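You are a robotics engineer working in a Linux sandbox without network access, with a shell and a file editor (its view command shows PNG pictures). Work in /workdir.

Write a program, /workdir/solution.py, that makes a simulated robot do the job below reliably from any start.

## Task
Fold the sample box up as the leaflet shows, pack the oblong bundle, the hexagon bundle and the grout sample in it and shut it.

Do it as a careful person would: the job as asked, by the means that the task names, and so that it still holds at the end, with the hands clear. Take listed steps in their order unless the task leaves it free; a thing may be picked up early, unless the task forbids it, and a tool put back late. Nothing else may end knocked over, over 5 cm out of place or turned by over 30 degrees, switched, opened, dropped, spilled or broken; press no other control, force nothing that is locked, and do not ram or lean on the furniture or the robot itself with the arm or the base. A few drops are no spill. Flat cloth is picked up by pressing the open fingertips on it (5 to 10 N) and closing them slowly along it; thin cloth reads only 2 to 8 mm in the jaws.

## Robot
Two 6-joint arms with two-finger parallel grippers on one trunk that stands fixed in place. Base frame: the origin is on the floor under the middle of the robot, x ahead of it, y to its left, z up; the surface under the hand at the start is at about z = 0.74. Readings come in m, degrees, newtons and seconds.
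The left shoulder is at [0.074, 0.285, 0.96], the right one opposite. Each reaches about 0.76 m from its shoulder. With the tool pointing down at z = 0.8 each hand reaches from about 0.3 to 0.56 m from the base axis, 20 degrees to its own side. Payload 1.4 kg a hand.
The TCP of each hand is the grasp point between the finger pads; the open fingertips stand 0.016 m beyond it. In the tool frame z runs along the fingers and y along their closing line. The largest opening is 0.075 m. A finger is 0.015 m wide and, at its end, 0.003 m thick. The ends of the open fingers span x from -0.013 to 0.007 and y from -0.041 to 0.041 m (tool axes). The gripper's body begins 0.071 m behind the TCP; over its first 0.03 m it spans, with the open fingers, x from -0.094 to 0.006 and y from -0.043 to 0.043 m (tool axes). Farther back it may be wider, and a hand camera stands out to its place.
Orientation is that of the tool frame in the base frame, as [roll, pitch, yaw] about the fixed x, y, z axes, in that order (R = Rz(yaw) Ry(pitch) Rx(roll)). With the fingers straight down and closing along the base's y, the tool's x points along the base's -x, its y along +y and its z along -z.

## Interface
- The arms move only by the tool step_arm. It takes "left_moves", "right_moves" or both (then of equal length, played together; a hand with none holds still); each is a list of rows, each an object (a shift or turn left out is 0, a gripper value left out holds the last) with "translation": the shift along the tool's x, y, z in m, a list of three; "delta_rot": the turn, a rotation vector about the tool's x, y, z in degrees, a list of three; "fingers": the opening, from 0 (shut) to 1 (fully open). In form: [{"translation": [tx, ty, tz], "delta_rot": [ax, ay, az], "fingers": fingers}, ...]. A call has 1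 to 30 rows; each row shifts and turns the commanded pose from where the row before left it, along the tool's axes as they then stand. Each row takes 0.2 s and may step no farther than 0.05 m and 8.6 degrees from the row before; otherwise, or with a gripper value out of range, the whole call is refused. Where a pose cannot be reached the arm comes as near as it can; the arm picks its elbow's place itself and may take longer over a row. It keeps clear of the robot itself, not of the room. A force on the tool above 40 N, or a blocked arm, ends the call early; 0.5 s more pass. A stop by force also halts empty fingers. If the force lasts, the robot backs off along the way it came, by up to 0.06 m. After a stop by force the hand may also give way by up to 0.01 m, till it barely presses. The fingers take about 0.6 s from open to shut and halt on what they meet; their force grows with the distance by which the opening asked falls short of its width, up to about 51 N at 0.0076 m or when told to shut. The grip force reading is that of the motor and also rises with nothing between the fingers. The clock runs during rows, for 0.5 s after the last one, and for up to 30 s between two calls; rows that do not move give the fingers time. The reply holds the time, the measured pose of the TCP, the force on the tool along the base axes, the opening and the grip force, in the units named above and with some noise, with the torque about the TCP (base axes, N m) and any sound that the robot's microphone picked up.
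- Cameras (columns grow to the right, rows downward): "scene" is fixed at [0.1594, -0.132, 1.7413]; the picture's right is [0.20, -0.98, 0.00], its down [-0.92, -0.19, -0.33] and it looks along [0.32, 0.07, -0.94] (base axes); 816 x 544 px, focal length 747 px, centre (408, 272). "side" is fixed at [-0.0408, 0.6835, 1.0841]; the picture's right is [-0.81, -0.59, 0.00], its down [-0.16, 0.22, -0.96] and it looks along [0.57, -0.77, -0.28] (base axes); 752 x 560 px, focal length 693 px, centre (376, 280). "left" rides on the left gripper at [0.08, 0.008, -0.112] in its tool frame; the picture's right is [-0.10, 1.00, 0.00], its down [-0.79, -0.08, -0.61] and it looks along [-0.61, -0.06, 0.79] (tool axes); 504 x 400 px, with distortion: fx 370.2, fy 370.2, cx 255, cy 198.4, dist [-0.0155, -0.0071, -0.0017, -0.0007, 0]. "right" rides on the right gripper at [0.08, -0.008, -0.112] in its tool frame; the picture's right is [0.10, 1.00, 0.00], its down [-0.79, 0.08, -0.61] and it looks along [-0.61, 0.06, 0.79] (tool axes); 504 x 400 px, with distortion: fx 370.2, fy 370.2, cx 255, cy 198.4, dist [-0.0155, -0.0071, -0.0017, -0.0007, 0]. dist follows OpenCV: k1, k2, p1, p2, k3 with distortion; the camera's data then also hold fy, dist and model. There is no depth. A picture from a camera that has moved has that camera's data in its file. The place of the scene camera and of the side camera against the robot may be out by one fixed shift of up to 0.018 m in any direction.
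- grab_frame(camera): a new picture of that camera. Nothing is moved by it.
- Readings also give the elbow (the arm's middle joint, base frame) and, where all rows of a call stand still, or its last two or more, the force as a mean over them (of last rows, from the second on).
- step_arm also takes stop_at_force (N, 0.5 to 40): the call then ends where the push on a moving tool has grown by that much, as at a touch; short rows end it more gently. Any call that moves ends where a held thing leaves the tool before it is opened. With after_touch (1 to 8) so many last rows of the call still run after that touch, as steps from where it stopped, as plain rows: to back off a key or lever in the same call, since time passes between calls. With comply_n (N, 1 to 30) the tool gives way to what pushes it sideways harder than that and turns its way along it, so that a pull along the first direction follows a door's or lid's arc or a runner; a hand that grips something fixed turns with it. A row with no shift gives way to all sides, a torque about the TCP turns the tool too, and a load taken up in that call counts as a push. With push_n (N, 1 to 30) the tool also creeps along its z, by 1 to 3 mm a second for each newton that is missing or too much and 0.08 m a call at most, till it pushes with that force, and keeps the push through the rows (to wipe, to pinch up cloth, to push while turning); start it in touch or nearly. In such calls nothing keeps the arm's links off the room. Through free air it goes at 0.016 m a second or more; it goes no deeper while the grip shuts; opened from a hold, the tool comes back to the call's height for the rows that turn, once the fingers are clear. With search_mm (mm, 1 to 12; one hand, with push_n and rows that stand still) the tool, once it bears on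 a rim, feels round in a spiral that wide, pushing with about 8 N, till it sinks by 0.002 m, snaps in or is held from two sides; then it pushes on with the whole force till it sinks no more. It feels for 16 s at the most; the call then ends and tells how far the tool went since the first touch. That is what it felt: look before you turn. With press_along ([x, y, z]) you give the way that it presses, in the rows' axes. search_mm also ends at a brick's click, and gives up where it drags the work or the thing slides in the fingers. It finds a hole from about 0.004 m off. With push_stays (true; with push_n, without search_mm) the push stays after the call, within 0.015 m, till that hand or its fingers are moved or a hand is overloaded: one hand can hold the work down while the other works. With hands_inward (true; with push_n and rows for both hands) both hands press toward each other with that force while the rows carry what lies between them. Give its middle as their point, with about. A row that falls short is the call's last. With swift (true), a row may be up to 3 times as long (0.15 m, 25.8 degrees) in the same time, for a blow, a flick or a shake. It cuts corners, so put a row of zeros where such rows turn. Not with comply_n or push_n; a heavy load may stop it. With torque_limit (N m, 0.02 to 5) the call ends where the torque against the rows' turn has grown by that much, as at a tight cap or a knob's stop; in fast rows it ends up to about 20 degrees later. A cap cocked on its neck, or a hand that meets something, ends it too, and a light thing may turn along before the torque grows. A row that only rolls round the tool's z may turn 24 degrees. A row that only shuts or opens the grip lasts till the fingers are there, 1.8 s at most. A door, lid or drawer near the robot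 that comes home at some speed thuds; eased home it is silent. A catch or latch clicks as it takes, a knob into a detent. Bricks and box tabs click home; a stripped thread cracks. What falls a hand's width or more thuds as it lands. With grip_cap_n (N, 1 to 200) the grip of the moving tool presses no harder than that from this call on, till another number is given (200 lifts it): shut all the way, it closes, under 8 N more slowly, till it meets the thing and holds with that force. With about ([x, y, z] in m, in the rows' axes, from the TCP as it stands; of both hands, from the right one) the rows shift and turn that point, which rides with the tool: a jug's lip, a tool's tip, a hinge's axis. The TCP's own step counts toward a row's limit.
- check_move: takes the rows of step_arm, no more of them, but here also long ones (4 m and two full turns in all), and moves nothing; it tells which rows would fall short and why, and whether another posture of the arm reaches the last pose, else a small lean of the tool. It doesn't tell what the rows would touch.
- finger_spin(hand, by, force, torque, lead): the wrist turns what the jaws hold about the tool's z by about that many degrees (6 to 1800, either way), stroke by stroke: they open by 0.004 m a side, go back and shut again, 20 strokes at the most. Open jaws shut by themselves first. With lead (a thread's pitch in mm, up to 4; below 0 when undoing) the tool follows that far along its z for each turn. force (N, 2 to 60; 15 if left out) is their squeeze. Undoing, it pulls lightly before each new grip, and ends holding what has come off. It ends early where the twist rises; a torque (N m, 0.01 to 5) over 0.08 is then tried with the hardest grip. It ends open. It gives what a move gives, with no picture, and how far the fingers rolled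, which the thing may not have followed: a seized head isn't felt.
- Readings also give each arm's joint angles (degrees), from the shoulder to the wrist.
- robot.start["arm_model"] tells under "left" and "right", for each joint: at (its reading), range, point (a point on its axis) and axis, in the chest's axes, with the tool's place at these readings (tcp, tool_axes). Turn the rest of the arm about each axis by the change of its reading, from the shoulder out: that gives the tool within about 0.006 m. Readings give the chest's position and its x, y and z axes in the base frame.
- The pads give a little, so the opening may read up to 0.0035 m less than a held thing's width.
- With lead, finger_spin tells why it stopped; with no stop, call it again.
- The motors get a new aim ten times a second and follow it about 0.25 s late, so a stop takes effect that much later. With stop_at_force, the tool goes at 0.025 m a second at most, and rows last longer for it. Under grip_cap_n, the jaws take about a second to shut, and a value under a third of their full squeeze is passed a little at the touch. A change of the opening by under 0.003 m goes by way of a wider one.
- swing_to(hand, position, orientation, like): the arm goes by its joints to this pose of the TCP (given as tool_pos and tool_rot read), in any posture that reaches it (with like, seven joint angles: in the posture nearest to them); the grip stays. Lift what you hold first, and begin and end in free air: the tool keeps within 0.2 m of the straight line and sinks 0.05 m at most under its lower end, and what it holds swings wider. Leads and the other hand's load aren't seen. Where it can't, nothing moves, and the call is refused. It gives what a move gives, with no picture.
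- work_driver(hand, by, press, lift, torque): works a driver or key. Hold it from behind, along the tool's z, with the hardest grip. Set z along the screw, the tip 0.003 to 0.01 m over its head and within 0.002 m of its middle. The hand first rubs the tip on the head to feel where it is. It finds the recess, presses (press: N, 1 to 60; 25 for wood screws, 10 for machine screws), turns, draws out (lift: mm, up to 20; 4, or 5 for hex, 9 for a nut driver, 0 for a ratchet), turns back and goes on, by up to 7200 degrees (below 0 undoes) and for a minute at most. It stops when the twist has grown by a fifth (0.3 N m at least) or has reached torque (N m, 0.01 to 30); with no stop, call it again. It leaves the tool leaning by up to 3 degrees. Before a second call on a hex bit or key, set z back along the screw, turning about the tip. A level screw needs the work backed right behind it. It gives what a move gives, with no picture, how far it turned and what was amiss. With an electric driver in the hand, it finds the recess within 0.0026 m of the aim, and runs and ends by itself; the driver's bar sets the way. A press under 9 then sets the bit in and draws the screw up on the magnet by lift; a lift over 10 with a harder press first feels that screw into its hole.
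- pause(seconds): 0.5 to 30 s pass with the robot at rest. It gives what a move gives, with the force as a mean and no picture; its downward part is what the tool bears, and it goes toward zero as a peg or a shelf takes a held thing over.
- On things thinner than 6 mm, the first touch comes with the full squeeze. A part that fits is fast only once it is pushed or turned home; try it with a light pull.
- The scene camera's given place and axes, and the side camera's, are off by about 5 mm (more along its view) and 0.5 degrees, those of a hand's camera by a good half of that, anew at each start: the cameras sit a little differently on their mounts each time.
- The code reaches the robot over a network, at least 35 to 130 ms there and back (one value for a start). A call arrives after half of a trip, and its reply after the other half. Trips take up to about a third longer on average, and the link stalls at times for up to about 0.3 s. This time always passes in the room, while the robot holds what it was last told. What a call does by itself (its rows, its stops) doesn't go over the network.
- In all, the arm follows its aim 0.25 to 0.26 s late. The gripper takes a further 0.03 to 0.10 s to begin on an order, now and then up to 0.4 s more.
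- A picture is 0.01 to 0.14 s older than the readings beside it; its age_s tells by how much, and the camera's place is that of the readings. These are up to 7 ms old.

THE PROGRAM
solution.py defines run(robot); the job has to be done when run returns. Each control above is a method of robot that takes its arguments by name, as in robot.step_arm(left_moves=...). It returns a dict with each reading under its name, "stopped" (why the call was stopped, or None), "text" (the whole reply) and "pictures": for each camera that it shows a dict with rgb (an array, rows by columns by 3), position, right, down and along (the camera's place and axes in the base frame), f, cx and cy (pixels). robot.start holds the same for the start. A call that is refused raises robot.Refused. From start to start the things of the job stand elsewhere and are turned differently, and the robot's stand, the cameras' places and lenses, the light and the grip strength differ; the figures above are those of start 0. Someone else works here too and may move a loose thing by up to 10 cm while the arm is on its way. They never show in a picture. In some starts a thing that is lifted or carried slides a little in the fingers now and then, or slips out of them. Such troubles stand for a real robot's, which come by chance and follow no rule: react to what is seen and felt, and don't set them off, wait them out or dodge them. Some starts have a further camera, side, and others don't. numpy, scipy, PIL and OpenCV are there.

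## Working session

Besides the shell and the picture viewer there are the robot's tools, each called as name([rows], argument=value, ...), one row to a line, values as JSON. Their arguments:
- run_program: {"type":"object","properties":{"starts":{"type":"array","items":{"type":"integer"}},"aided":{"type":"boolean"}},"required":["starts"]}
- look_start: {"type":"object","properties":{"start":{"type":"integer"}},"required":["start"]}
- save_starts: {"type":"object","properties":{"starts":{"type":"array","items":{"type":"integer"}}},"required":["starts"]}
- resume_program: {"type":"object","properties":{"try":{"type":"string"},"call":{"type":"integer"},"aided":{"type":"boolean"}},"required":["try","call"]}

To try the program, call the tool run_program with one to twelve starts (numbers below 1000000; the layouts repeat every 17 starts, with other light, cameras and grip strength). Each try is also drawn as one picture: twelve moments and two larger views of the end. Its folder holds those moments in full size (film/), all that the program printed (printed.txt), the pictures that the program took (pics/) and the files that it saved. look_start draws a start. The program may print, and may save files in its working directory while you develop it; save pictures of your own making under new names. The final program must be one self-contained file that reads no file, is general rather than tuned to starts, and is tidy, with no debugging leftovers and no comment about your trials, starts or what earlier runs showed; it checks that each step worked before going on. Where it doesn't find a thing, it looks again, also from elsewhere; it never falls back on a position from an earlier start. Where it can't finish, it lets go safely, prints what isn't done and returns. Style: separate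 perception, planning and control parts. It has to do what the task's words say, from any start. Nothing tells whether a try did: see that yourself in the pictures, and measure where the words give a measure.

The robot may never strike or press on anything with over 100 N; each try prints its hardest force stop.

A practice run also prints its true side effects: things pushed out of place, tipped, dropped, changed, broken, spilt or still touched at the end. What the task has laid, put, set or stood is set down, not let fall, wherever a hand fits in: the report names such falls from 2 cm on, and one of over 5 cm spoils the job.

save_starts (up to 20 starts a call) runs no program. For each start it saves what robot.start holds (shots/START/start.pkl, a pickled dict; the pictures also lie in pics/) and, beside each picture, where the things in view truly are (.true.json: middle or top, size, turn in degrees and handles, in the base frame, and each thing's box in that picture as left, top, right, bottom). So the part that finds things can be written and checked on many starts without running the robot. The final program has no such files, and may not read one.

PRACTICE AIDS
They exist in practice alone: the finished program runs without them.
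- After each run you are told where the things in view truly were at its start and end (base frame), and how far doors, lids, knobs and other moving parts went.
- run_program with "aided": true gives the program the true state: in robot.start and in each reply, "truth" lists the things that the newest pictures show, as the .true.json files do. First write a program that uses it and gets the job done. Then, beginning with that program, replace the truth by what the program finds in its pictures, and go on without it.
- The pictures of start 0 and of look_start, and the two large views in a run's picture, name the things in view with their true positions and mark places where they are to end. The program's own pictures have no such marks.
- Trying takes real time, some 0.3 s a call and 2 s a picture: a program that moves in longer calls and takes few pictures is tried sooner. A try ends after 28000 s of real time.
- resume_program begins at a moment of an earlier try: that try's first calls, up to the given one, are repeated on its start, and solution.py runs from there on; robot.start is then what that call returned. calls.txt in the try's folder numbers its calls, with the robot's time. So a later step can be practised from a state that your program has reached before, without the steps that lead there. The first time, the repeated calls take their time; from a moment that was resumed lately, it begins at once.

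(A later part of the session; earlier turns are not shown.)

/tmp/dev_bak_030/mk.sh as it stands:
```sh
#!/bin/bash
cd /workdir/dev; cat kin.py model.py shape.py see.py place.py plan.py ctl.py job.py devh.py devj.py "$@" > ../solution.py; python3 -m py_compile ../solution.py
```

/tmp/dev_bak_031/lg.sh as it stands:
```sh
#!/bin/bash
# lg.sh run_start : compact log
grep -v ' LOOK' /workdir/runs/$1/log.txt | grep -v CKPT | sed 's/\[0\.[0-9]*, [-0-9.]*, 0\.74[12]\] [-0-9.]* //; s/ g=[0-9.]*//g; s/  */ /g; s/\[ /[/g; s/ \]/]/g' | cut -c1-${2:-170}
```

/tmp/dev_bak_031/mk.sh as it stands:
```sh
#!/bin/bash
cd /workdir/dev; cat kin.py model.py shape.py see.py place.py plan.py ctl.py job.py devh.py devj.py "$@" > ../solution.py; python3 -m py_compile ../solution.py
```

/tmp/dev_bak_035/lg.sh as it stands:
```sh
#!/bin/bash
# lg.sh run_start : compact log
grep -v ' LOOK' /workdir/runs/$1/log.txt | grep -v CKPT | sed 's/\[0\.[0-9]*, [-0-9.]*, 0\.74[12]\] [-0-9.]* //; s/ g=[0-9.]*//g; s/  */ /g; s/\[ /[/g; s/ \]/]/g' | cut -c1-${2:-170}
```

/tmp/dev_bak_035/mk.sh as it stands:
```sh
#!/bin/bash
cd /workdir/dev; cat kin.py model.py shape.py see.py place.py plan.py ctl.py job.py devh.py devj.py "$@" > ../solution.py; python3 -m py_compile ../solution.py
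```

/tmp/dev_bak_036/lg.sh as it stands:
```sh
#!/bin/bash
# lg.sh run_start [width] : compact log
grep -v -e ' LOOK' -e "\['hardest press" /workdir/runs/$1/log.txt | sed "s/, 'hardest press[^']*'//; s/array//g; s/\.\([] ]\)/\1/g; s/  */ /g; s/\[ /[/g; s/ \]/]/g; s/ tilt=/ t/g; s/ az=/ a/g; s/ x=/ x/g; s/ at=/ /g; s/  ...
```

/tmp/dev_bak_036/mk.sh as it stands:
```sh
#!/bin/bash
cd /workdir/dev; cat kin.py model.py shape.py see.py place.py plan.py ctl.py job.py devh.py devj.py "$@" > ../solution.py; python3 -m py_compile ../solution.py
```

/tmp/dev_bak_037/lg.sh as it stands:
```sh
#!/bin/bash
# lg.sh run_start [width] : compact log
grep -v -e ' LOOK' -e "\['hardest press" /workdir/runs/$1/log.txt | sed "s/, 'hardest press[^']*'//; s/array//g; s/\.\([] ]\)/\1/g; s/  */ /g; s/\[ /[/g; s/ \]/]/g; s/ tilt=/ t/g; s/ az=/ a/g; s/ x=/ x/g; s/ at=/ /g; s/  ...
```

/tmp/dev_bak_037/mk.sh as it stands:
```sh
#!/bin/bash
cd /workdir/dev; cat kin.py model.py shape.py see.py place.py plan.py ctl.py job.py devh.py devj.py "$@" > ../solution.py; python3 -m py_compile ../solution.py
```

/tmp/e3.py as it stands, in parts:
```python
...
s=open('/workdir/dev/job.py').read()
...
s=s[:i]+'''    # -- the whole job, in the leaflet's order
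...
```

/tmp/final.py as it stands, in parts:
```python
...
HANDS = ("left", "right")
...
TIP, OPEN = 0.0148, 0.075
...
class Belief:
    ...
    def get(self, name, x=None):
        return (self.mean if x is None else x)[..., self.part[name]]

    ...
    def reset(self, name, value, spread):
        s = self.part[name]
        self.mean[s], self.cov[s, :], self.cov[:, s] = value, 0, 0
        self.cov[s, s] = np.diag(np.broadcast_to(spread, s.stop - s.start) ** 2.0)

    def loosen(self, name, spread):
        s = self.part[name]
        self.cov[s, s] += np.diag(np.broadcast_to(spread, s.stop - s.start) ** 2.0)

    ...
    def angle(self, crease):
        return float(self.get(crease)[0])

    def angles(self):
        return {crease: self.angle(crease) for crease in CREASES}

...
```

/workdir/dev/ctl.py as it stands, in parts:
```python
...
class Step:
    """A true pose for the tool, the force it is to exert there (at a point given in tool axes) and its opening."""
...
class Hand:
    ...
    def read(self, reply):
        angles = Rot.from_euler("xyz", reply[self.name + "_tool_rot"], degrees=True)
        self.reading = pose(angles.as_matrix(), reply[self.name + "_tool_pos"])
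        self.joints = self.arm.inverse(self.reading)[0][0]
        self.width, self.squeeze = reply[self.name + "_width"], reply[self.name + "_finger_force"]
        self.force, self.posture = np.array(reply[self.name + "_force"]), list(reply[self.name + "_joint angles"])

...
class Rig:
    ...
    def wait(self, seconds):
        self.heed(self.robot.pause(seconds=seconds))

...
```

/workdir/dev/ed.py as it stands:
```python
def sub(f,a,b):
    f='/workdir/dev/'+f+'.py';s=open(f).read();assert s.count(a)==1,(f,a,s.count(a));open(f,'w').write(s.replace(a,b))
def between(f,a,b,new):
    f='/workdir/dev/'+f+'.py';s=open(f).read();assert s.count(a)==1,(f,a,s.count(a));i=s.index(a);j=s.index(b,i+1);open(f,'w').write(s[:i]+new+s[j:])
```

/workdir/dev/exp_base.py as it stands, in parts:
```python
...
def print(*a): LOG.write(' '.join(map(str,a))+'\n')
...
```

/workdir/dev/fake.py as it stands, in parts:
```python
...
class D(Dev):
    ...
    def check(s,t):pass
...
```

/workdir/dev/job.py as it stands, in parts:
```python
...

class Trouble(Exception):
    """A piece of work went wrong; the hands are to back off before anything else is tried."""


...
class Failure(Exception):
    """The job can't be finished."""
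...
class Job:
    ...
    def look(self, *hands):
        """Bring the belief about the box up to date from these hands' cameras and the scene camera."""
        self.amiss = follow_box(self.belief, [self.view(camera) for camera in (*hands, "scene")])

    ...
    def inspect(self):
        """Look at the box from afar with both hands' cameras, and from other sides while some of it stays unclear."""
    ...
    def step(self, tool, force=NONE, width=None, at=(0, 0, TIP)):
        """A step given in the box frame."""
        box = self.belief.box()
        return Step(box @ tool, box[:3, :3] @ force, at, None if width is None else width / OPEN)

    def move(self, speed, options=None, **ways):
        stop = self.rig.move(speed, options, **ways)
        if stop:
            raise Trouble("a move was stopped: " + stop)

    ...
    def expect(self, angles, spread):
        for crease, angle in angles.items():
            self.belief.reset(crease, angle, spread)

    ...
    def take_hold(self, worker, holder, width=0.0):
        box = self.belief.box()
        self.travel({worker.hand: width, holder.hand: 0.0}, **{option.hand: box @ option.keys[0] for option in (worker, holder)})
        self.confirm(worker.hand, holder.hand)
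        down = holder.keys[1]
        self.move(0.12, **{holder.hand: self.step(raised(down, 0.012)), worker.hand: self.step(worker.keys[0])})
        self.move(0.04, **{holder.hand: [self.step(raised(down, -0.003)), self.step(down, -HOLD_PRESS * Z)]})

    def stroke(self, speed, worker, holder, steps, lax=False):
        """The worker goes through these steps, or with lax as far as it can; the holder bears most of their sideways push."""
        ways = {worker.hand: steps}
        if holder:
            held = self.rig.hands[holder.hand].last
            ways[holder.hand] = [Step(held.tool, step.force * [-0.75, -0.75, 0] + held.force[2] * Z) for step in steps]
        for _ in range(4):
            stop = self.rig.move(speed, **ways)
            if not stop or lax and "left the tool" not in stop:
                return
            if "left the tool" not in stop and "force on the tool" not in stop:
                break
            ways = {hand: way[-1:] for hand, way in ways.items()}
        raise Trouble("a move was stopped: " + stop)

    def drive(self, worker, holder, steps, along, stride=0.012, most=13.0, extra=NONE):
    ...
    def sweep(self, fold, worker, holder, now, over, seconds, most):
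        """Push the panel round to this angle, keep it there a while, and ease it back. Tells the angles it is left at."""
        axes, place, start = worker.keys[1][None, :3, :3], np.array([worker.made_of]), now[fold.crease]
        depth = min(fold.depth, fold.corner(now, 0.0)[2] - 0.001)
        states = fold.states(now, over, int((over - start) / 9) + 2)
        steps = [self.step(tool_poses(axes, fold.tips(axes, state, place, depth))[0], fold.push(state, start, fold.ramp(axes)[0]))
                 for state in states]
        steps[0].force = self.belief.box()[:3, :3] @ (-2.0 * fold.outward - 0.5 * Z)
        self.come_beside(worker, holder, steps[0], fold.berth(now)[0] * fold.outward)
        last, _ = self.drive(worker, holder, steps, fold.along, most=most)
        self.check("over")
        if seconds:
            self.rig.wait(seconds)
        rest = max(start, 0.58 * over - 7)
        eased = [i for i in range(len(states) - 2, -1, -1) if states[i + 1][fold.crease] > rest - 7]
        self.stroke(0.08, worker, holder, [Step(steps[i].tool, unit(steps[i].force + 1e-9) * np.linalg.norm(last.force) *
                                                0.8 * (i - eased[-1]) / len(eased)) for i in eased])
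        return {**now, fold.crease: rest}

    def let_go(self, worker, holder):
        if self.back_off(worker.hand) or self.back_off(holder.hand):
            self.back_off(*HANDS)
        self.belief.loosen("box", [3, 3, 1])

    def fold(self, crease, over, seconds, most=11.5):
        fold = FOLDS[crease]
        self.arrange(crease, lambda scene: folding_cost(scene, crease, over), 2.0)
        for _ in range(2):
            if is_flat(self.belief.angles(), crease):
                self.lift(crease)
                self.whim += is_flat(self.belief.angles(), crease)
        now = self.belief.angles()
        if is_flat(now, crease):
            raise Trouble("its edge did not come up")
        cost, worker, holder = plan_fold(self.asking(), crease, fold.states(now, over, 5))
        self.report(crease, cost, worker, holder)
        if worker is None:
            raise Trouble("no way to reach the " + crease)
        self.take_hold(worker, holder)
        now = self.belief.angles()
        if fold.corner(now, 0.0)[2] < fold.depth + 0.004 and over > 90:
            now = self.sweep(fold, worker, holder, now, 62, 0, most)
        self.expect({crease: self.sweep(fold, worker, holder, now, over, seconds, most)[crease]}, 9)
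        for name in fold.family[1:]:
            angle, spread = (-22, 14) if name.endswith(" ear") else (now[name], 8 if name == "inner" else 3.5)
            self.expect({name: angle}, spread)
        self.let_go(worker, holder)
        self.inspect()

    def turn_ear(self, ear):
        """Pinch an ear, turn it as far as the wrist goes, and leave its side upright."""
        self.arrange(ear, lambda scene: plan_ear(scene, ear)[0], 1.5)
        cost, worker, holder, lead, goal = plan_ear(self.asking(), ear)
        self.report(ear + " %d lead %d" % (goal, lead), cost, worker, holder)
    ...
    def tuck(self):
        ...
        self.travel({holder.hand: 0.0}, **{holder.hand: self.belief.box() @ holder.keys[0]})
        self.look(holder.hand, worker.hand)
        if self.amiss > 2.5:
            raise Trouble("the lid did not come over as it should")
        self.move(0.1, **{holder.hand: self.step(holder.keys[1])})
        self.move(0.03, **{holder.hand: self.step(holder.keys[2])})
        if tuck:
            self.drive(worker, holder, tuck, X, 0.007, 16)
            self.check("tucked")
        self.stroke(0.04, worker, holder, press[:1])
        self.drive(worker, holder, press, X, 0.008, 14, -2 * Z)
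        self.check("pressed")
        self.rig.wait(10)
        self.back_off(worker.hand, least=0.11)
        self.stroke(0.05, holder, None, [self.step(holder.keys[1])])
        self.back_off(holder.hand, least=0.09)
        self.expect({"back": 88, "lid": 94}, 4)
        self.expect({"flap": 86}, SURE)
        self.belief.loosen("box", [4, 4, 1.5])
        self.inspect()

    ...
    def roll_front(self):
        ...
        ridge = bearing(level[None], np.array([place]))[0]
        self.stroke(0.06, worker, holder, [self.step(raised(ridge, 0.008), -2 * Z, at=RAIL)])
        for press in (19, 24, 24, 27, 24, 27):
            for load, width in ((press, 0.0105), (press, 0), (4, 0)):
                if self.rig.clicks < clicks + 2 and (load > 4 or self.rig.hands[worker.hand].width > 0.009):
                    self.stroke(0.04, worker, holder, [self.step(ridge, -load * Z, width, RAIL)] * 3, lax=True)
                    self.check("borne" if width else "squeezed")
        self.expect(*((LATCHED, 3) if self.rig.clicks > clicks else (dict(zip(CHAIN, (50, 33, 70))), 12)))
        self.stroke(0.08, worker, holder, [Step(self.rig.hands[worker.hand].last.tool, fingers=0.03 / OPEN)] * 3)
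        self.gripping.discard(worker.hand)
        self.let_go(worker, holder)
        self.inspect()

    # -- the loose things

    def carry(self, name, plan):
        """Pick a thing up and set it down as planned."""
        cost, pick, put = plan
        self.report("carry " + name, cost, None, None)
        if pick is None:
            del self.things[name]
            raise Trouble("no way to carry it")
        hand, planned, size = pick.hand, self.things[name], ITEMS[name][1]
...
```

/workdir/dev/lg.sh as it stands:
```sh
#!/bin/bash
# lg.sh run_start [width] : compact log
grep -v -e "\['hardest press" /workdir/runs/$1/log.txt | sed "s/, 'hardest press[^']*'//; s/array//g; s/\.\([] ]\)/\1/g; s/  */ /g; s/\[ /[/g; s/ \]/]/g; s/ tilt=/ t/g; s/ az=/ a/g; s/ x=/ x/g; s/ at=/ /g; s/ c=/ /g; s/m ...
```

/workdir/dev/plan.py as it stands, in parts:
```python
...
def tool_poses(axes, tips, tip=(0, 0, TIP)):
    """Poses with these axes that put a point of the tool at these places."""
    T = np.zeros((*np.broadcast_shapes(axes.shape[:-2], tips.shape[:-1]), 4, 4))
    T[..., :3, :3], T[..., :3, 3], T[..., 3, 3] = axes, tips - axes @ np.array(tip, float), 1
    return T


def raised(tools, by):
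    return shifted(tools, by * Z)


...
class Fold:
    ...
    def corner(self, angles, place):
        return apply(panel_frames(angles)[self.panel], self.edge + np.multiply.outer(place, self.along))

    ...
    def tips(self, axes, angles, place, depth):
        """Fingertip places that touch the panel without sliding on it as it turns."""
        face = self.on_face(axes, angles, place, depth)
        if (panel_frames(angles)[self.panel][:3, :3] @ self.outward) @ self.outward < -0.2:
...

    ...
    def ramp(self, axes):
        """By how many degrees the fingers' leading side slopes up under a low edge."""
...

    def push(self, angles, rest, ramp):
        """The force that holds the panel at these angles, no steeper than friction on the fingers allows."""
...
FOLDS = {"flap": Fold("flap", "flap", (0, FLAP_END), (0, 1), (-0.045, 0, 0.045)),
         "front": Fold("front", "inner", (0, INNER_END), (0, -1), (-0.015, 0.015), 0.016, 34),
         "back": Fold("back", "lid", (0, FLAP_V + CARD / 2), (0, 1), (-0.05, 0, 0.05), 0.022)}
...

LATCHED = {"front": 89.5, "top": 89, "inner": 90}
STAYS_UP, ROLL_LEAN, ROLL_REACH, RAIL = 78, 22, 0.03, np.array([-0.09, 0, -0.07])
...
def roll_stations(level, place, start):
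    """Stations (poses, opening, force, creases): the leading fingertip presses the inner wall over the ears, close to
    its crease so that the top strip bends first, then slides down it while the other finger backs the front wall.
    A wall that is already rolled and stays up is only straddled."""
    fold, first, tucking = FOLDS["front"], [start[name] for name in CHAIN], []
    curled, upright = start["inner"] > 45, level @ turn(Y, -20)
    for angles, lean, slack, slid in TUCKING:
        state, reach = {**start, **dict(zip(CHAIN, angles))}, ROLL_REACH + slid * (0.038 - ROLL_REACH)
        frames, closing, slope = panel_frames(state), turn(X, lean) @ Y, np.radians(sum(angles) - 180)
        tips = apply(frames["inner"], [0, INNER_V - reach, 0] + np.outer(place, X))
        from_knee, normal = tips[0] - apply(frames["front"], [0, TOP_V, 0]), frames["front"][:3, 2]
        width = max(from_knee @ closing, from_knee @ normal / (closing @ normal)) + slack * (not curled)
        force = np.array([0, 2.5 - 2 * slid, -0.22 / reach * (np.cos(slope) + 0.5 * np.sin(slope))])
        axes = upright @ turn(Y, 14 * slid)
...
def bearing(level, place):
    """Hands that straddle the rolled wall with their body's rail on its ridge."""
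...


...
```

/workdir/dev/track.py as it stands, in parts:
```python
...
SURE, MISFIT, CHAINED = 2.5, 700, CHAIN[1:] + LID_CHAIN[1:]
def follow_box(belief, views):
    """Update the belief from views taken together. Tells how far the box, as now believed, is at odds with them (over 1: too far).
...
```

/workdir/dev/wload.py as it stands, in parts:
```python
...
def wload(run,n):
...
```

View /tmp/m.png

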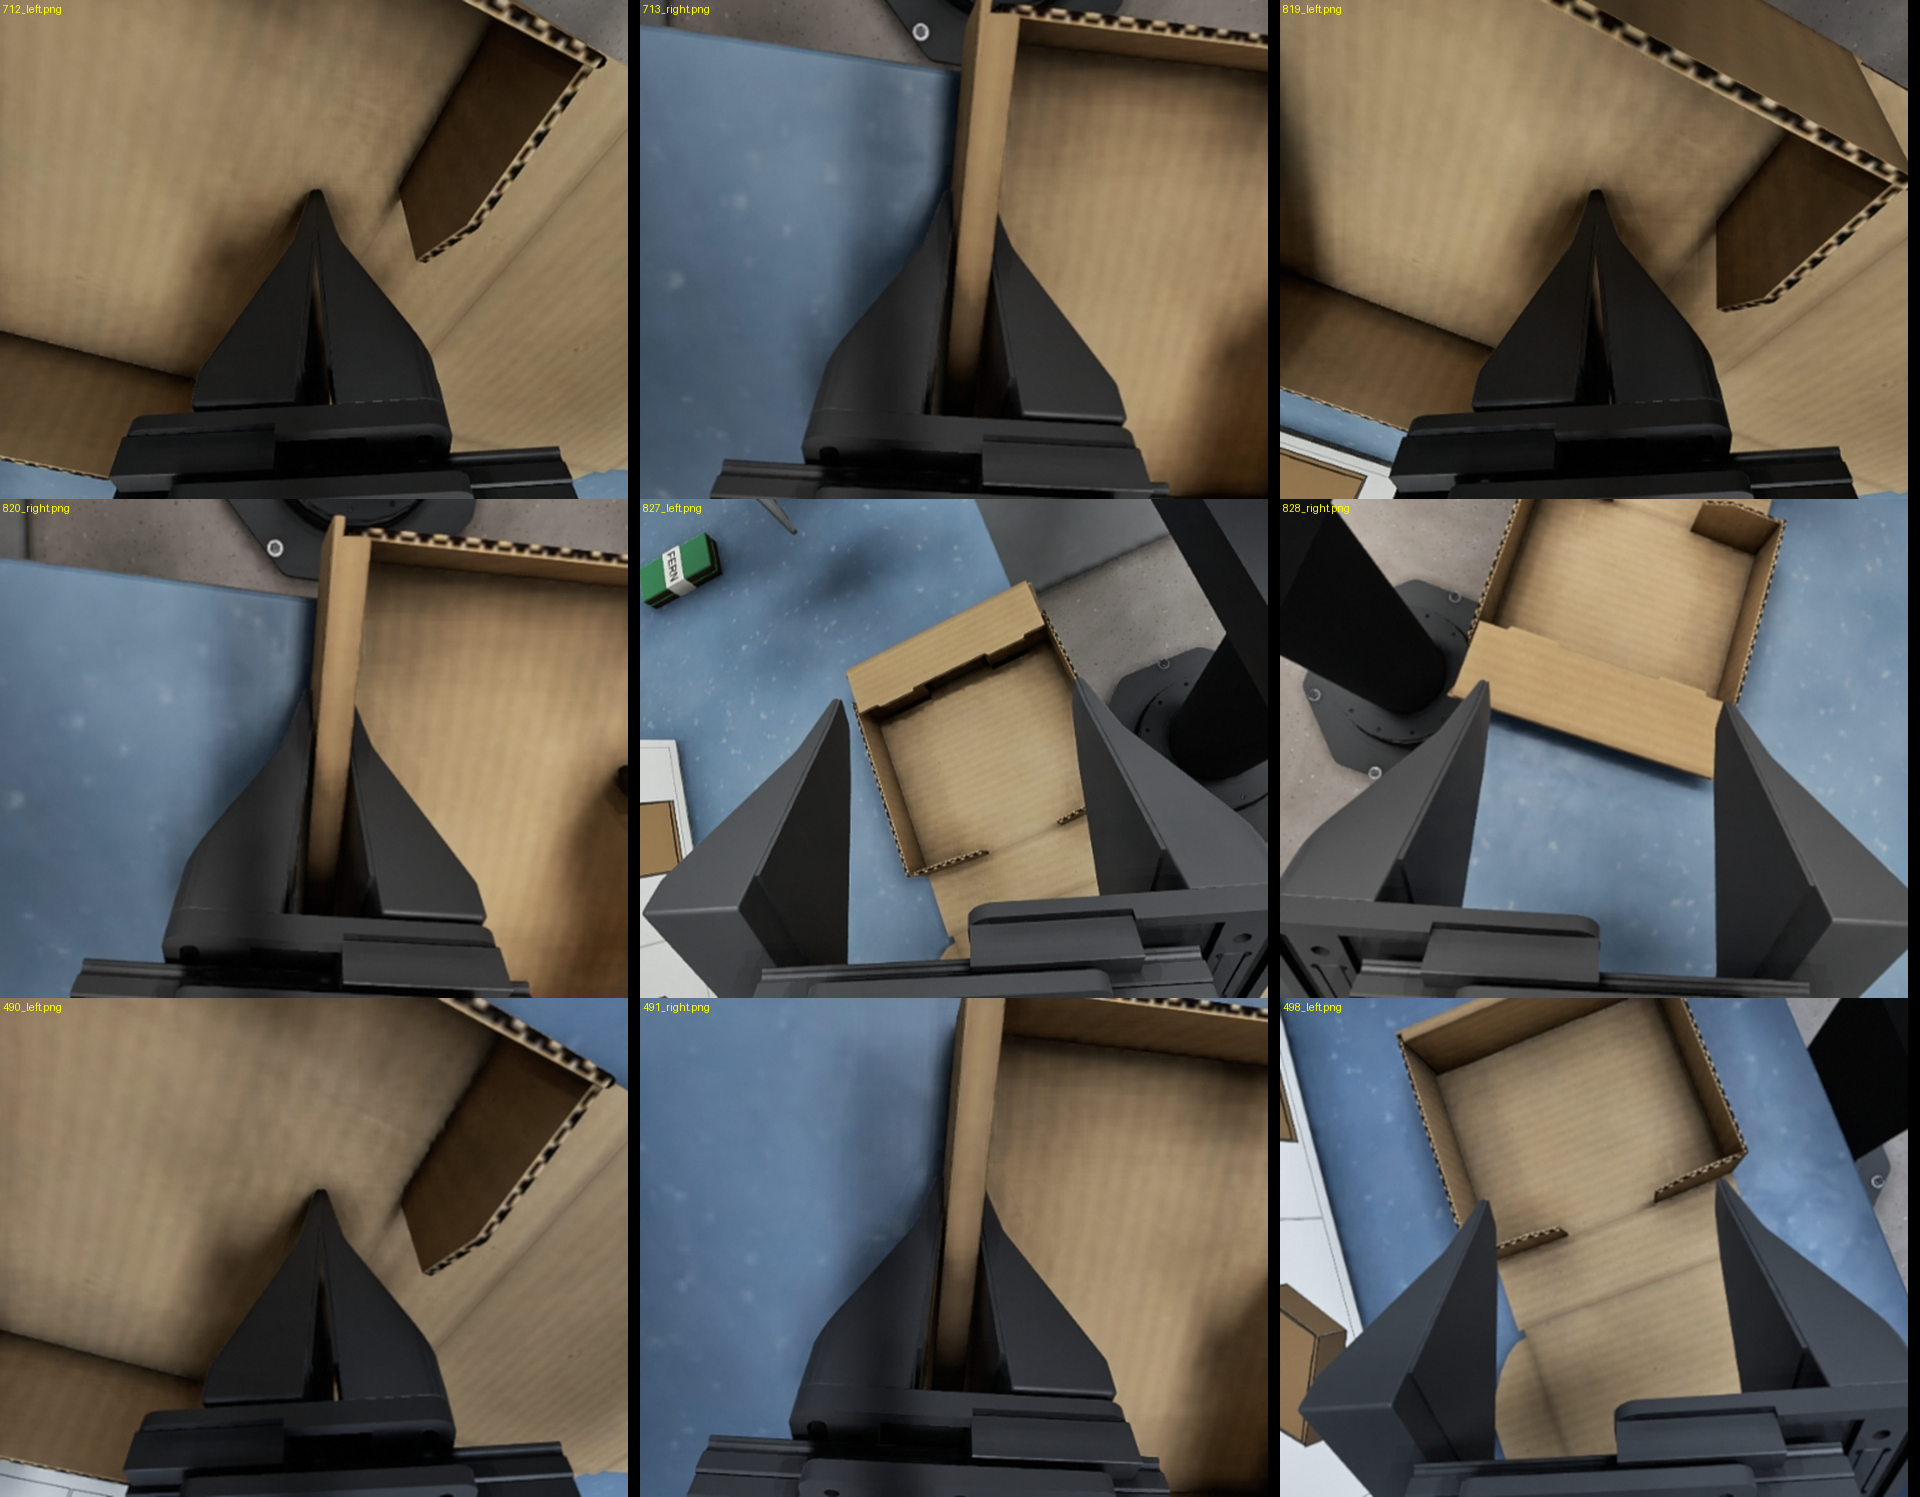

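```bash
cd /workdir; cat > /tmp/re2.py <<'E'
exec(open('/workdir/dev/wload.py').read())
def TRACE(*a): print('   ',np.round(a[0],1),np.round(a[1]).tolist(),a[2])
for n in (302,307,375,447):
  for sp in (2.8,6):
    B,views,W=wload('050_start129',n)
    B.reset('near',20,sp);B.reset('near front ear',0,sp);B.reset('near back ear',0,sp);B.loosen('box',[4,4,1]);b=B.get('box').copy()
    follow_box(B,views);print(n,sp,[round(B.angle(c)) for c in FOLDS['near'].family],W['truth']['near']['now'],B.get('box')-b)
E
python3 /tmp/re2.py; for r in 050_start132 050_start133 050_start135 048_start116; do dev/lg.sh $r 150 | sed -n '/DONE the far wing/,/DONE the near wing/p' | grep -v "^[0-9]* L" ; done
```

```text
    0.1 [[133.0, 94.0, 101.0], [2.0, 3.0, 1.0]] 1
302 2.8 [23, 0, -1] 15.1 [1.  0.6 0.2]
    0.1 [[129.0, 100.0, 91.0], [3.0, 4.0, 1.0]] 1
302 6 [24, 0, 4] 15.1 [1.1 0.8 0.2]
    0.2 [[135.0, 72.0, 111.0], [1.0, 5.0, 1.0]] 1
307 2.8 [21, 0, -1] 15.1 [ 1.5 -0.4  0.1]
    0.3 [[132.0, 74.0, 110.0], [1.0, 7.0, 1.0]] 1
307 6 [23, 0, -1] 15.1 [ 1.4 -0.5  0.1]
    0.3 [[136.0, 96.0, 99.0], [6.0, 8.0, 1.0]] 1
375 2.8 [26, 0, 0] 18.7 [1.7 0.9 0.3]
    0.5 [[132.0, 100.0, 90.0], [5.0, 15.0, 1.0]] 1
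375 6 [28, 0, 3] 18.7 [1.5 1.  0.3]
    0.1 [[123.0, 78.0, 115.0], [1.0, 2.0, 1.0]] 1
447 2.8 [22, 1, 0] 18.8 [1.7 0.  0.2]
    0.1 [[119.0, 81.0, 113.0], [1.0, 2.0, 1.0]] 1
447 6 [26, 0, -1] 18.8 [1.4 0.  0.2]
DONE the far wing 556 t=705 cpu=63
P 556 slide [45 -10 0] 1 0.00 r 0.00 [-122 0 0] t1 a-0 x-90 | -
 563 pinched 2 r: w=2.2 [2 -1 0]
 564 towed 2 r: w=2.2 [2 1 0]
P 568 lift near wing 27 0.16 l 0.16 [-62 248 3] t7 a106 x82 | -
 584 rolled 2 l: w=48.2 [-5 0 7]
 596 rolled 2 l: w=54.3 [5 -3 4]
P 604 near wing 1.64 r 0.91 200.0 t24 a-112 x-22 | l 0.28 [20 225 3] t24 a90 x125
 634 over inner=96 nw=93 2 l: w=0.0 [9 -4 4] r: w=0.0 [33 13 15]
P 644 near wing 0.93 r 0.32 200.0 t24 a-135 x-45 | l 0.34 [20 225 3] t12 a60 x-89
 665 over inner=96 nw=169 2 l: w=0.0 [3 -6 4] r: w=0.1 [3 2 4]
DONE the near wing 674 t=858 cpu=72
DONE the far wing 558 t=669 cpu=51
P 558 slide [45 -10 0] 1 0.00 l 0.00 [-122 55 0] t0 a-0 x90 | -
 567 pinched 2 l: w=2.1 [2 -0 -0]
 568 towed 2 l: w=2.1 [0 0 -1]
P 572 lift near wing 27 0.16 l 0.16 [-62 248 3] t7 a106 x82 | -
 585 rolled 2 l: w=56.7 [1 -2 -0]
P 593 near wing 1.42 r 0.53 200.0 t24 a-112 x-42 | l 0.25 [20 225 3] t12 a60 x-89
 609 over nw=56 2 l: w=0.0 [2 -4 2] r: w=0.2 [-1 2 0]
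 629 over nw=97 2 l: w=0.0 [4 -5 3] r: w=0.2 [30 10 13]
P 639 near wing 0.93 r 0.32 200.0 t24 a-135 x-45 | l 0.33 [20 225 3] t12 a60 x-89
 660 over nw=170 2 l: w=0.0 [0 -6 1] r: w=0.0 [3 3 5]
DONE the near wing 669 t=801 cpu=59
DONE the far wing 650 t=858 cpu=82
P 650 slide [47 -4 30] 1 0.00 r 0.00 [-122 0 0] t0 a-180 x-90 | -
 661 pinched 2 r: w=2.3 [2 1 1]
 662 towed 2 r: w=2.5 [2 -1 2]
P 666 slide [47 -4 30] 1 0.00 r 0.00 [-122 0 0] t0 a-180 x-90 | -
 676 pinched 2 r: w=2.5 [3 1 1]
 677 towed 2 r: w=2.5 [4 0 0]
P 681 lift near wing 27 0.05 l 0.05 [-62 200 3] t7 a106 x82 | -
 696 rolled 2 l: w=59.8 [-0 -2 2]
P 704 near wing 2.95 r 1.52 200.0 t32 a-135 x-135 | l 0.45 [20 225 3] t24 a60 x124
 734 over nw=145 2 l: w=0.1 [3 -5 1] r: w=0.0 [24 5 8]
P 744 near wing 2.07 r 0.62 200.0 t24 a-158 x-107 | l 0.40 [20 200 3] t24 a30 x94
 762 over nw=172 2 l: w=0.0 [-1 -3 1] r: w=0.0 [3 -0 3]
DONE the near wing 773 t=1027 cpu=97
DONE the far wing 615 t=799 cpu=58
P 615 slide [43 -7 0] 1 0.00 l 0.00 [-122 55 0] t1 a-180 x90 | -
 622 pinched 2 l: w=2.4 [-1 0 5]
 623 towed 2 l: w=2.4 [1 2 4]
P 627 lift near wing 27 0.06 l 0.06 [-62 248 3] t7 a106 x82 | -
 642 rolled 2 l: w=57.4 [2 -1 1]
 >> 650 ["right hand would fall short: row 14, 15 (row 14: the arm would meet the robot's body; short by 0.047 m and 0.0 degrees; no clear posture rea
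 >> 651 ["right hand would fall short: row 14, 15 (row 14: the arm would meet the robot's body; short by 0.047 m and 0.0 degrees; no clear posture rea
 >> 652 ["right hand would fall short: row 14, 15 (row 14: the arm would meet the robot's body; short by 0.047 m and 0.0 degrees; no clear posture rea
 >> 653 ["right hand would fall short: row 14, 15 (row 14: the arm would meet the robot's body; short by 0.047 m and 0.0 degrees; no clear posture rea
 >> 654 ["right hand would fall short: row 14 (row 14: the arm would meet the robot's body; short by 0.045 m and 0.0 degrees; no clear posture reaches
 >> 655 ["right hand would fall short: row 14, 15 (row 14: the arm would meet the robot's body; short by 0.047 m and 0.0 degrees; no clear posture rea
 >> 656 ["right hand would fall short: row 14, 15 (row 14: the arm would meet the robot's body; short by 0.047 m and 0.0 degrees; no clear posture rea
P 656 near wing inf - | -
the near wing: no way to reach the near wing
P 664 near wing 2.65 r 0.93 200.0 t24 a-112 x-62 | l 0.20 [20 225 3] t12 a60 x-89
 693 over nw=172 2 l: w=0.0 [3 -4 2] r: w=0.0 [4 4 3]
DONE the near wing 702 t=914 cpu=73
```

```bash
cd /workdir; cat dev/ed.py; cat dev/mk.sh; cat dev/x_unbend.py; python3 - <<'E'
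exec(open('/workdir/dev/ed.py').read())
sub('job','''        for _ in range(4):
            stop = self.rig.move(speed, **ways)
            if not stop or lax and "left the tool" not in stop:
                return
            if "left the tool" not in stop and "force on the tool" not in stop:
                break
            ways = {hand: way[-1:] for hand, way in ways.items()}
        raise Trouble("a move was stopped: " + stop)
''','''        patience = 12
        while patience > 0:
            stop = self.rig.move(speed, **ways)
            if not stop or lax and "left the tool" not in stop:
                return
            patience -= 1 if "left the tool" in stop else 3 if "force on the tool" in stop else patience
            ways = {hand: way[-1:] for hand, way in ways.items()}
        raise Trouble("a move was stopped: " + stop)
''')
sub('job','''        """Push the panel round to this angle, keep it there a while, and ease it back. Tells the angles it is left at."""
        axes, place, start = worker.keys[1][None, :3, :3], np.array([worker.made_of]), now[fold.crease]
        depth = min(fold.depth, fold.corner(now, 0.0)[2] - 0.001)
        states = fold.states(now, over, int((over - start) / 9) + 2)
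        steps = [self.step(tool_poses(axes, fold.tips(axes, state, place, depth))[0], fold.push(state, start, fold.ramp(axes)[0]))
                 for state in states]
''','''        """Push the panel round to this angle, keep it there a while, and ease it back. Tells the angles it is left at.
        After a vain try, the fingers begin lower and farther in than the edge seems to be."""
        wary = self.whim > 0 and fold.crease == fold.panel and now[fold.crease] < HARDLY_BENT
        now = {**now, fold.crease: min(now[fold.crease], 20)} if wary else now
        axes, place, start = worker.keys[1][None, :3, :3], np.array([worker.made_of]), now[fold.crease]
        depth = min(fold.depth, fold.corner(now, 0.0)[2] - 0.001)
        states = fold.states(now, over, int((over - start) / 9) + 2)
        bites = [wary * np.interp(state[fold.crease], (40, 80), (0.004, 0)) * fold.outward for state in states]
        steps = [self.step(tool_poses(axes, fold.tips(axes, state, place, depth) - bite)[0], fold.push(state, start, fold.ramp(axes)[0]))
                 for state, bite in zip(states, bites)]
''')
sub('job','''        self.take_hold(worker, holder)
        now = self.belief.angles()
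        if fold.corner''','''        self.take_hold(worker, holder)
        before = now = self.belief.angles()
        if fold.corner''')
sub('job','''            self.expect({name: angle}, spread)
        self.let_go(worker, holder)
        self.inspect()
''','''            self.expect({name: angle}, spread)
        self.let_go(worker, holder)
        self.inspect()
        if over > 90 and self.belief.angle(crease) < HARDLY_BENT:
            self.expect({name: before[name] for name in fold.family}, SURE)
            self.belief.loosen("box", [4, 4, 1])
            self.look(*HANDS)
''')
sub('job','''class Trouble(Exception):''','''HARDLY_BENT = 45


class Trouble(Exception):''')
between('job','''        self.check("tucked")
        nipped = steps[-1].tool''','''        self.stroke(0.08, worker, holder, [Step(self.rig.hands[worker.hand].last.tool, fingers=0.03 / OPEN)] * 3)''','''        self.check("tucked")
        self.expect(UNLATCHED, 12)
        self.gripping.add(worker.hand)
        self.stroke(0.06, worker, holder, [Step(steps[-1].tool, -3 * Z, fingers=0.0105 / OPEN)] * 3)
        self.check("closed")
        self.latch(worker, holder, clicks + 2)
        self.expect(LATCHED if self.rig.clicks > clicks else {}, 3)
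''')
sub('job','''    # -- the loose things
''','''    def latch(self, worker, holder, clicks):
        """Bear on the rolled wall's ridge, and squeeze and ease it by turns so that its tabs pass their slots, till they click.
        Friction may keep the tabs beside the slots, so in later rounds the load is taken off for a moment."""
        level, place = worker.made_of
        ridge, ajar = bearing(level[None], np.array([place]))[0], 0.0105

        def bear(loads, width):
            if self.rig.clicks < clicks:
                self.stroke(0.04, worker, holder, [self.step(ridge, -load * Z, width, RAIL) for load in loads], lax=True)
                self.check("borne" if width else "squeezed")

        self.stroke(0.06, worker, holder, [self.step(raised(ridge, 0.008), -2 * Z, at=RAIL)])
        for press, least in ((19, 19), (24, 24), (24, 8), (24, 3), (27, 12), (21, 6), (27, 3)):
            bear([press] * 3, ajar)
            if least < press:
                bear([*np.linspace(press, least, 10), *np.linspace(least, press, 8), press], ajar)
            bear([press] * 3, 0)
            if self.rig.hands[worker.hand].width > 0.009:
                bear([4] * 3, 0)

    # -- the loose things
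''')
sub('plan','''LATCHED = {"front": 89.5, "top": 89, "inner": 90}''','''LATCHED, UNLATCHED = {"front": 89.5, "top": 89, "inner": 90}, {"front": 51, "top": 33, "inner": 76}''')
sub('plan','''curled, upright = start["inner"] > 45,''','''curled, upright = sum(first[1:]) > 62,''')
E
grep -n "def roll_front" -A32 dev/job.py
```

```text
def sub(f,a,b):
    f='/workdir/dev/'+f+'.py';s=open(f).read();assert s.count(a)==1,(f,a,s.count(a));open(f,'w').write(s.replace(a,b))
def between(f,a,b,new):
    f='/workdir/dev/'+f+'.py';s=open(f).read();assert s.count(a)==1,(f,a,s.count(a));i=s.index(a);j=s.index(b,i+1);open(f,'w').write(s[:i]+new+s[j:])
#!/bin/bash
cd /workdir/dev; cat kin.py model.py shape.py see.py track.py place.py plan.py ctl.py job.py devh.py devj.py "$@" > ../solution.py; python3 -m py_compile ../solution.py

Dev0=Job
class Unbend(Dev0):
    def shut_lid(s):
        if int(abs(s.spy.start['left_tool_pos'][0])*10000)%2:
            try: s.stand_lid();s.bend_flap(-15)
            except Trouble as t: print('TEST',t);s.get_clear();s.inspect()
        Dev0.shut_lid(s)
Job=Unbend
656:    def roll_front(self):
657-        """Press the inner wall over the ears, and nip it down against the front wall till its tabs click."""
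658-        self.arrange("roll", lambda scene: plan_roll(scene)[0], 1.0)
659-        cost, worker, holder = plan_roll(self.asking())
660-        self.report("roll", cost, worker, holder)
661-        if worker is None:
662-            raise Trouble("no way to reach the front wall")
663-        level, place = worker.made_of
664-        stations = roll_stations(level[None], np.array([place]), self.belief.angles())
665-        self.take_hold(worker, holder, stations[0][1])
666-        steps = [self.step(tools[0], force, width, (0, np.sign(level[1, 1]) * width / 2, TIP))
667-                 for tools, width, force, _ in stations]
668-        clicks = self.rig.clicks
669-        if len(steps) > 1:
670-            self.come_beside(worker, holder, steps[0], -0.014 * Y)
671-            self.drive(worker, holder, steps[:-2], X, 0.009, 20)
672-        else:
673-            self.stroke(0.06, worker, holder, steps)
674-        self.check("tucked")
675-        self.expect(UNLATCHED, 12)
676-        self.gripping.add(worker.hand)
677-        self.stroke(0.06, worker, holder, [Step(steps[-1].tool, -3 * Z, fingers=0.0105 / OPEN)] * 3)
678-        self.check("closed")
679-        self.latch(worker, holder, clicks + 2)
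680-        self.expect(LATCHED if self.rig.clicks > clicks else {}, 3)
681-        self.stroke(0.08, worker, holder, [Step(self.rig.hands[worker.hand].last.tool, fingers=0.03 / OPEN)] * 3)
682-        self.gripping.discard(worker.hand)
683-        self.let_go(worker, holder)
684-        self.inspect()
685-
686-    def latch(self, worker, holder, clicks):
687-        """Bear on the rolled wall's ridge, and squeeze and ease it by turns so that its tabs pass their slots, till they click.
688-        Friction may keep the tabs beside the slots, so in later rounds the load is taken off for a moment."""
```

```bash
cd /workdir; cat > dev/x_retry.py <<'E'

Dev0=Job
class Retry(Dev0):
    spoil=1
    def sweep(s,*a):
        w=s.whim;s.whim=max(w,1)
        try: return Dev0.sweep(s,*a)
        finally: s.whim=w
    def check(s,tag): Dev0.check(s,'pressed' if tag=='borne' else tag)
    def latch(s,worker,holder,clicks):
        s.spoil-=1
        if s.spoil<0: return Dev0.latch(s,worker,holder,clicks)
        s.rig.wait(25)
    def lift_lid(s): raise Failure('test over')
Job=Retry
E
dev/mk.sh dev/x_retry.py
```

```text
cat: dev/x_retry.py: No such file or directory
```

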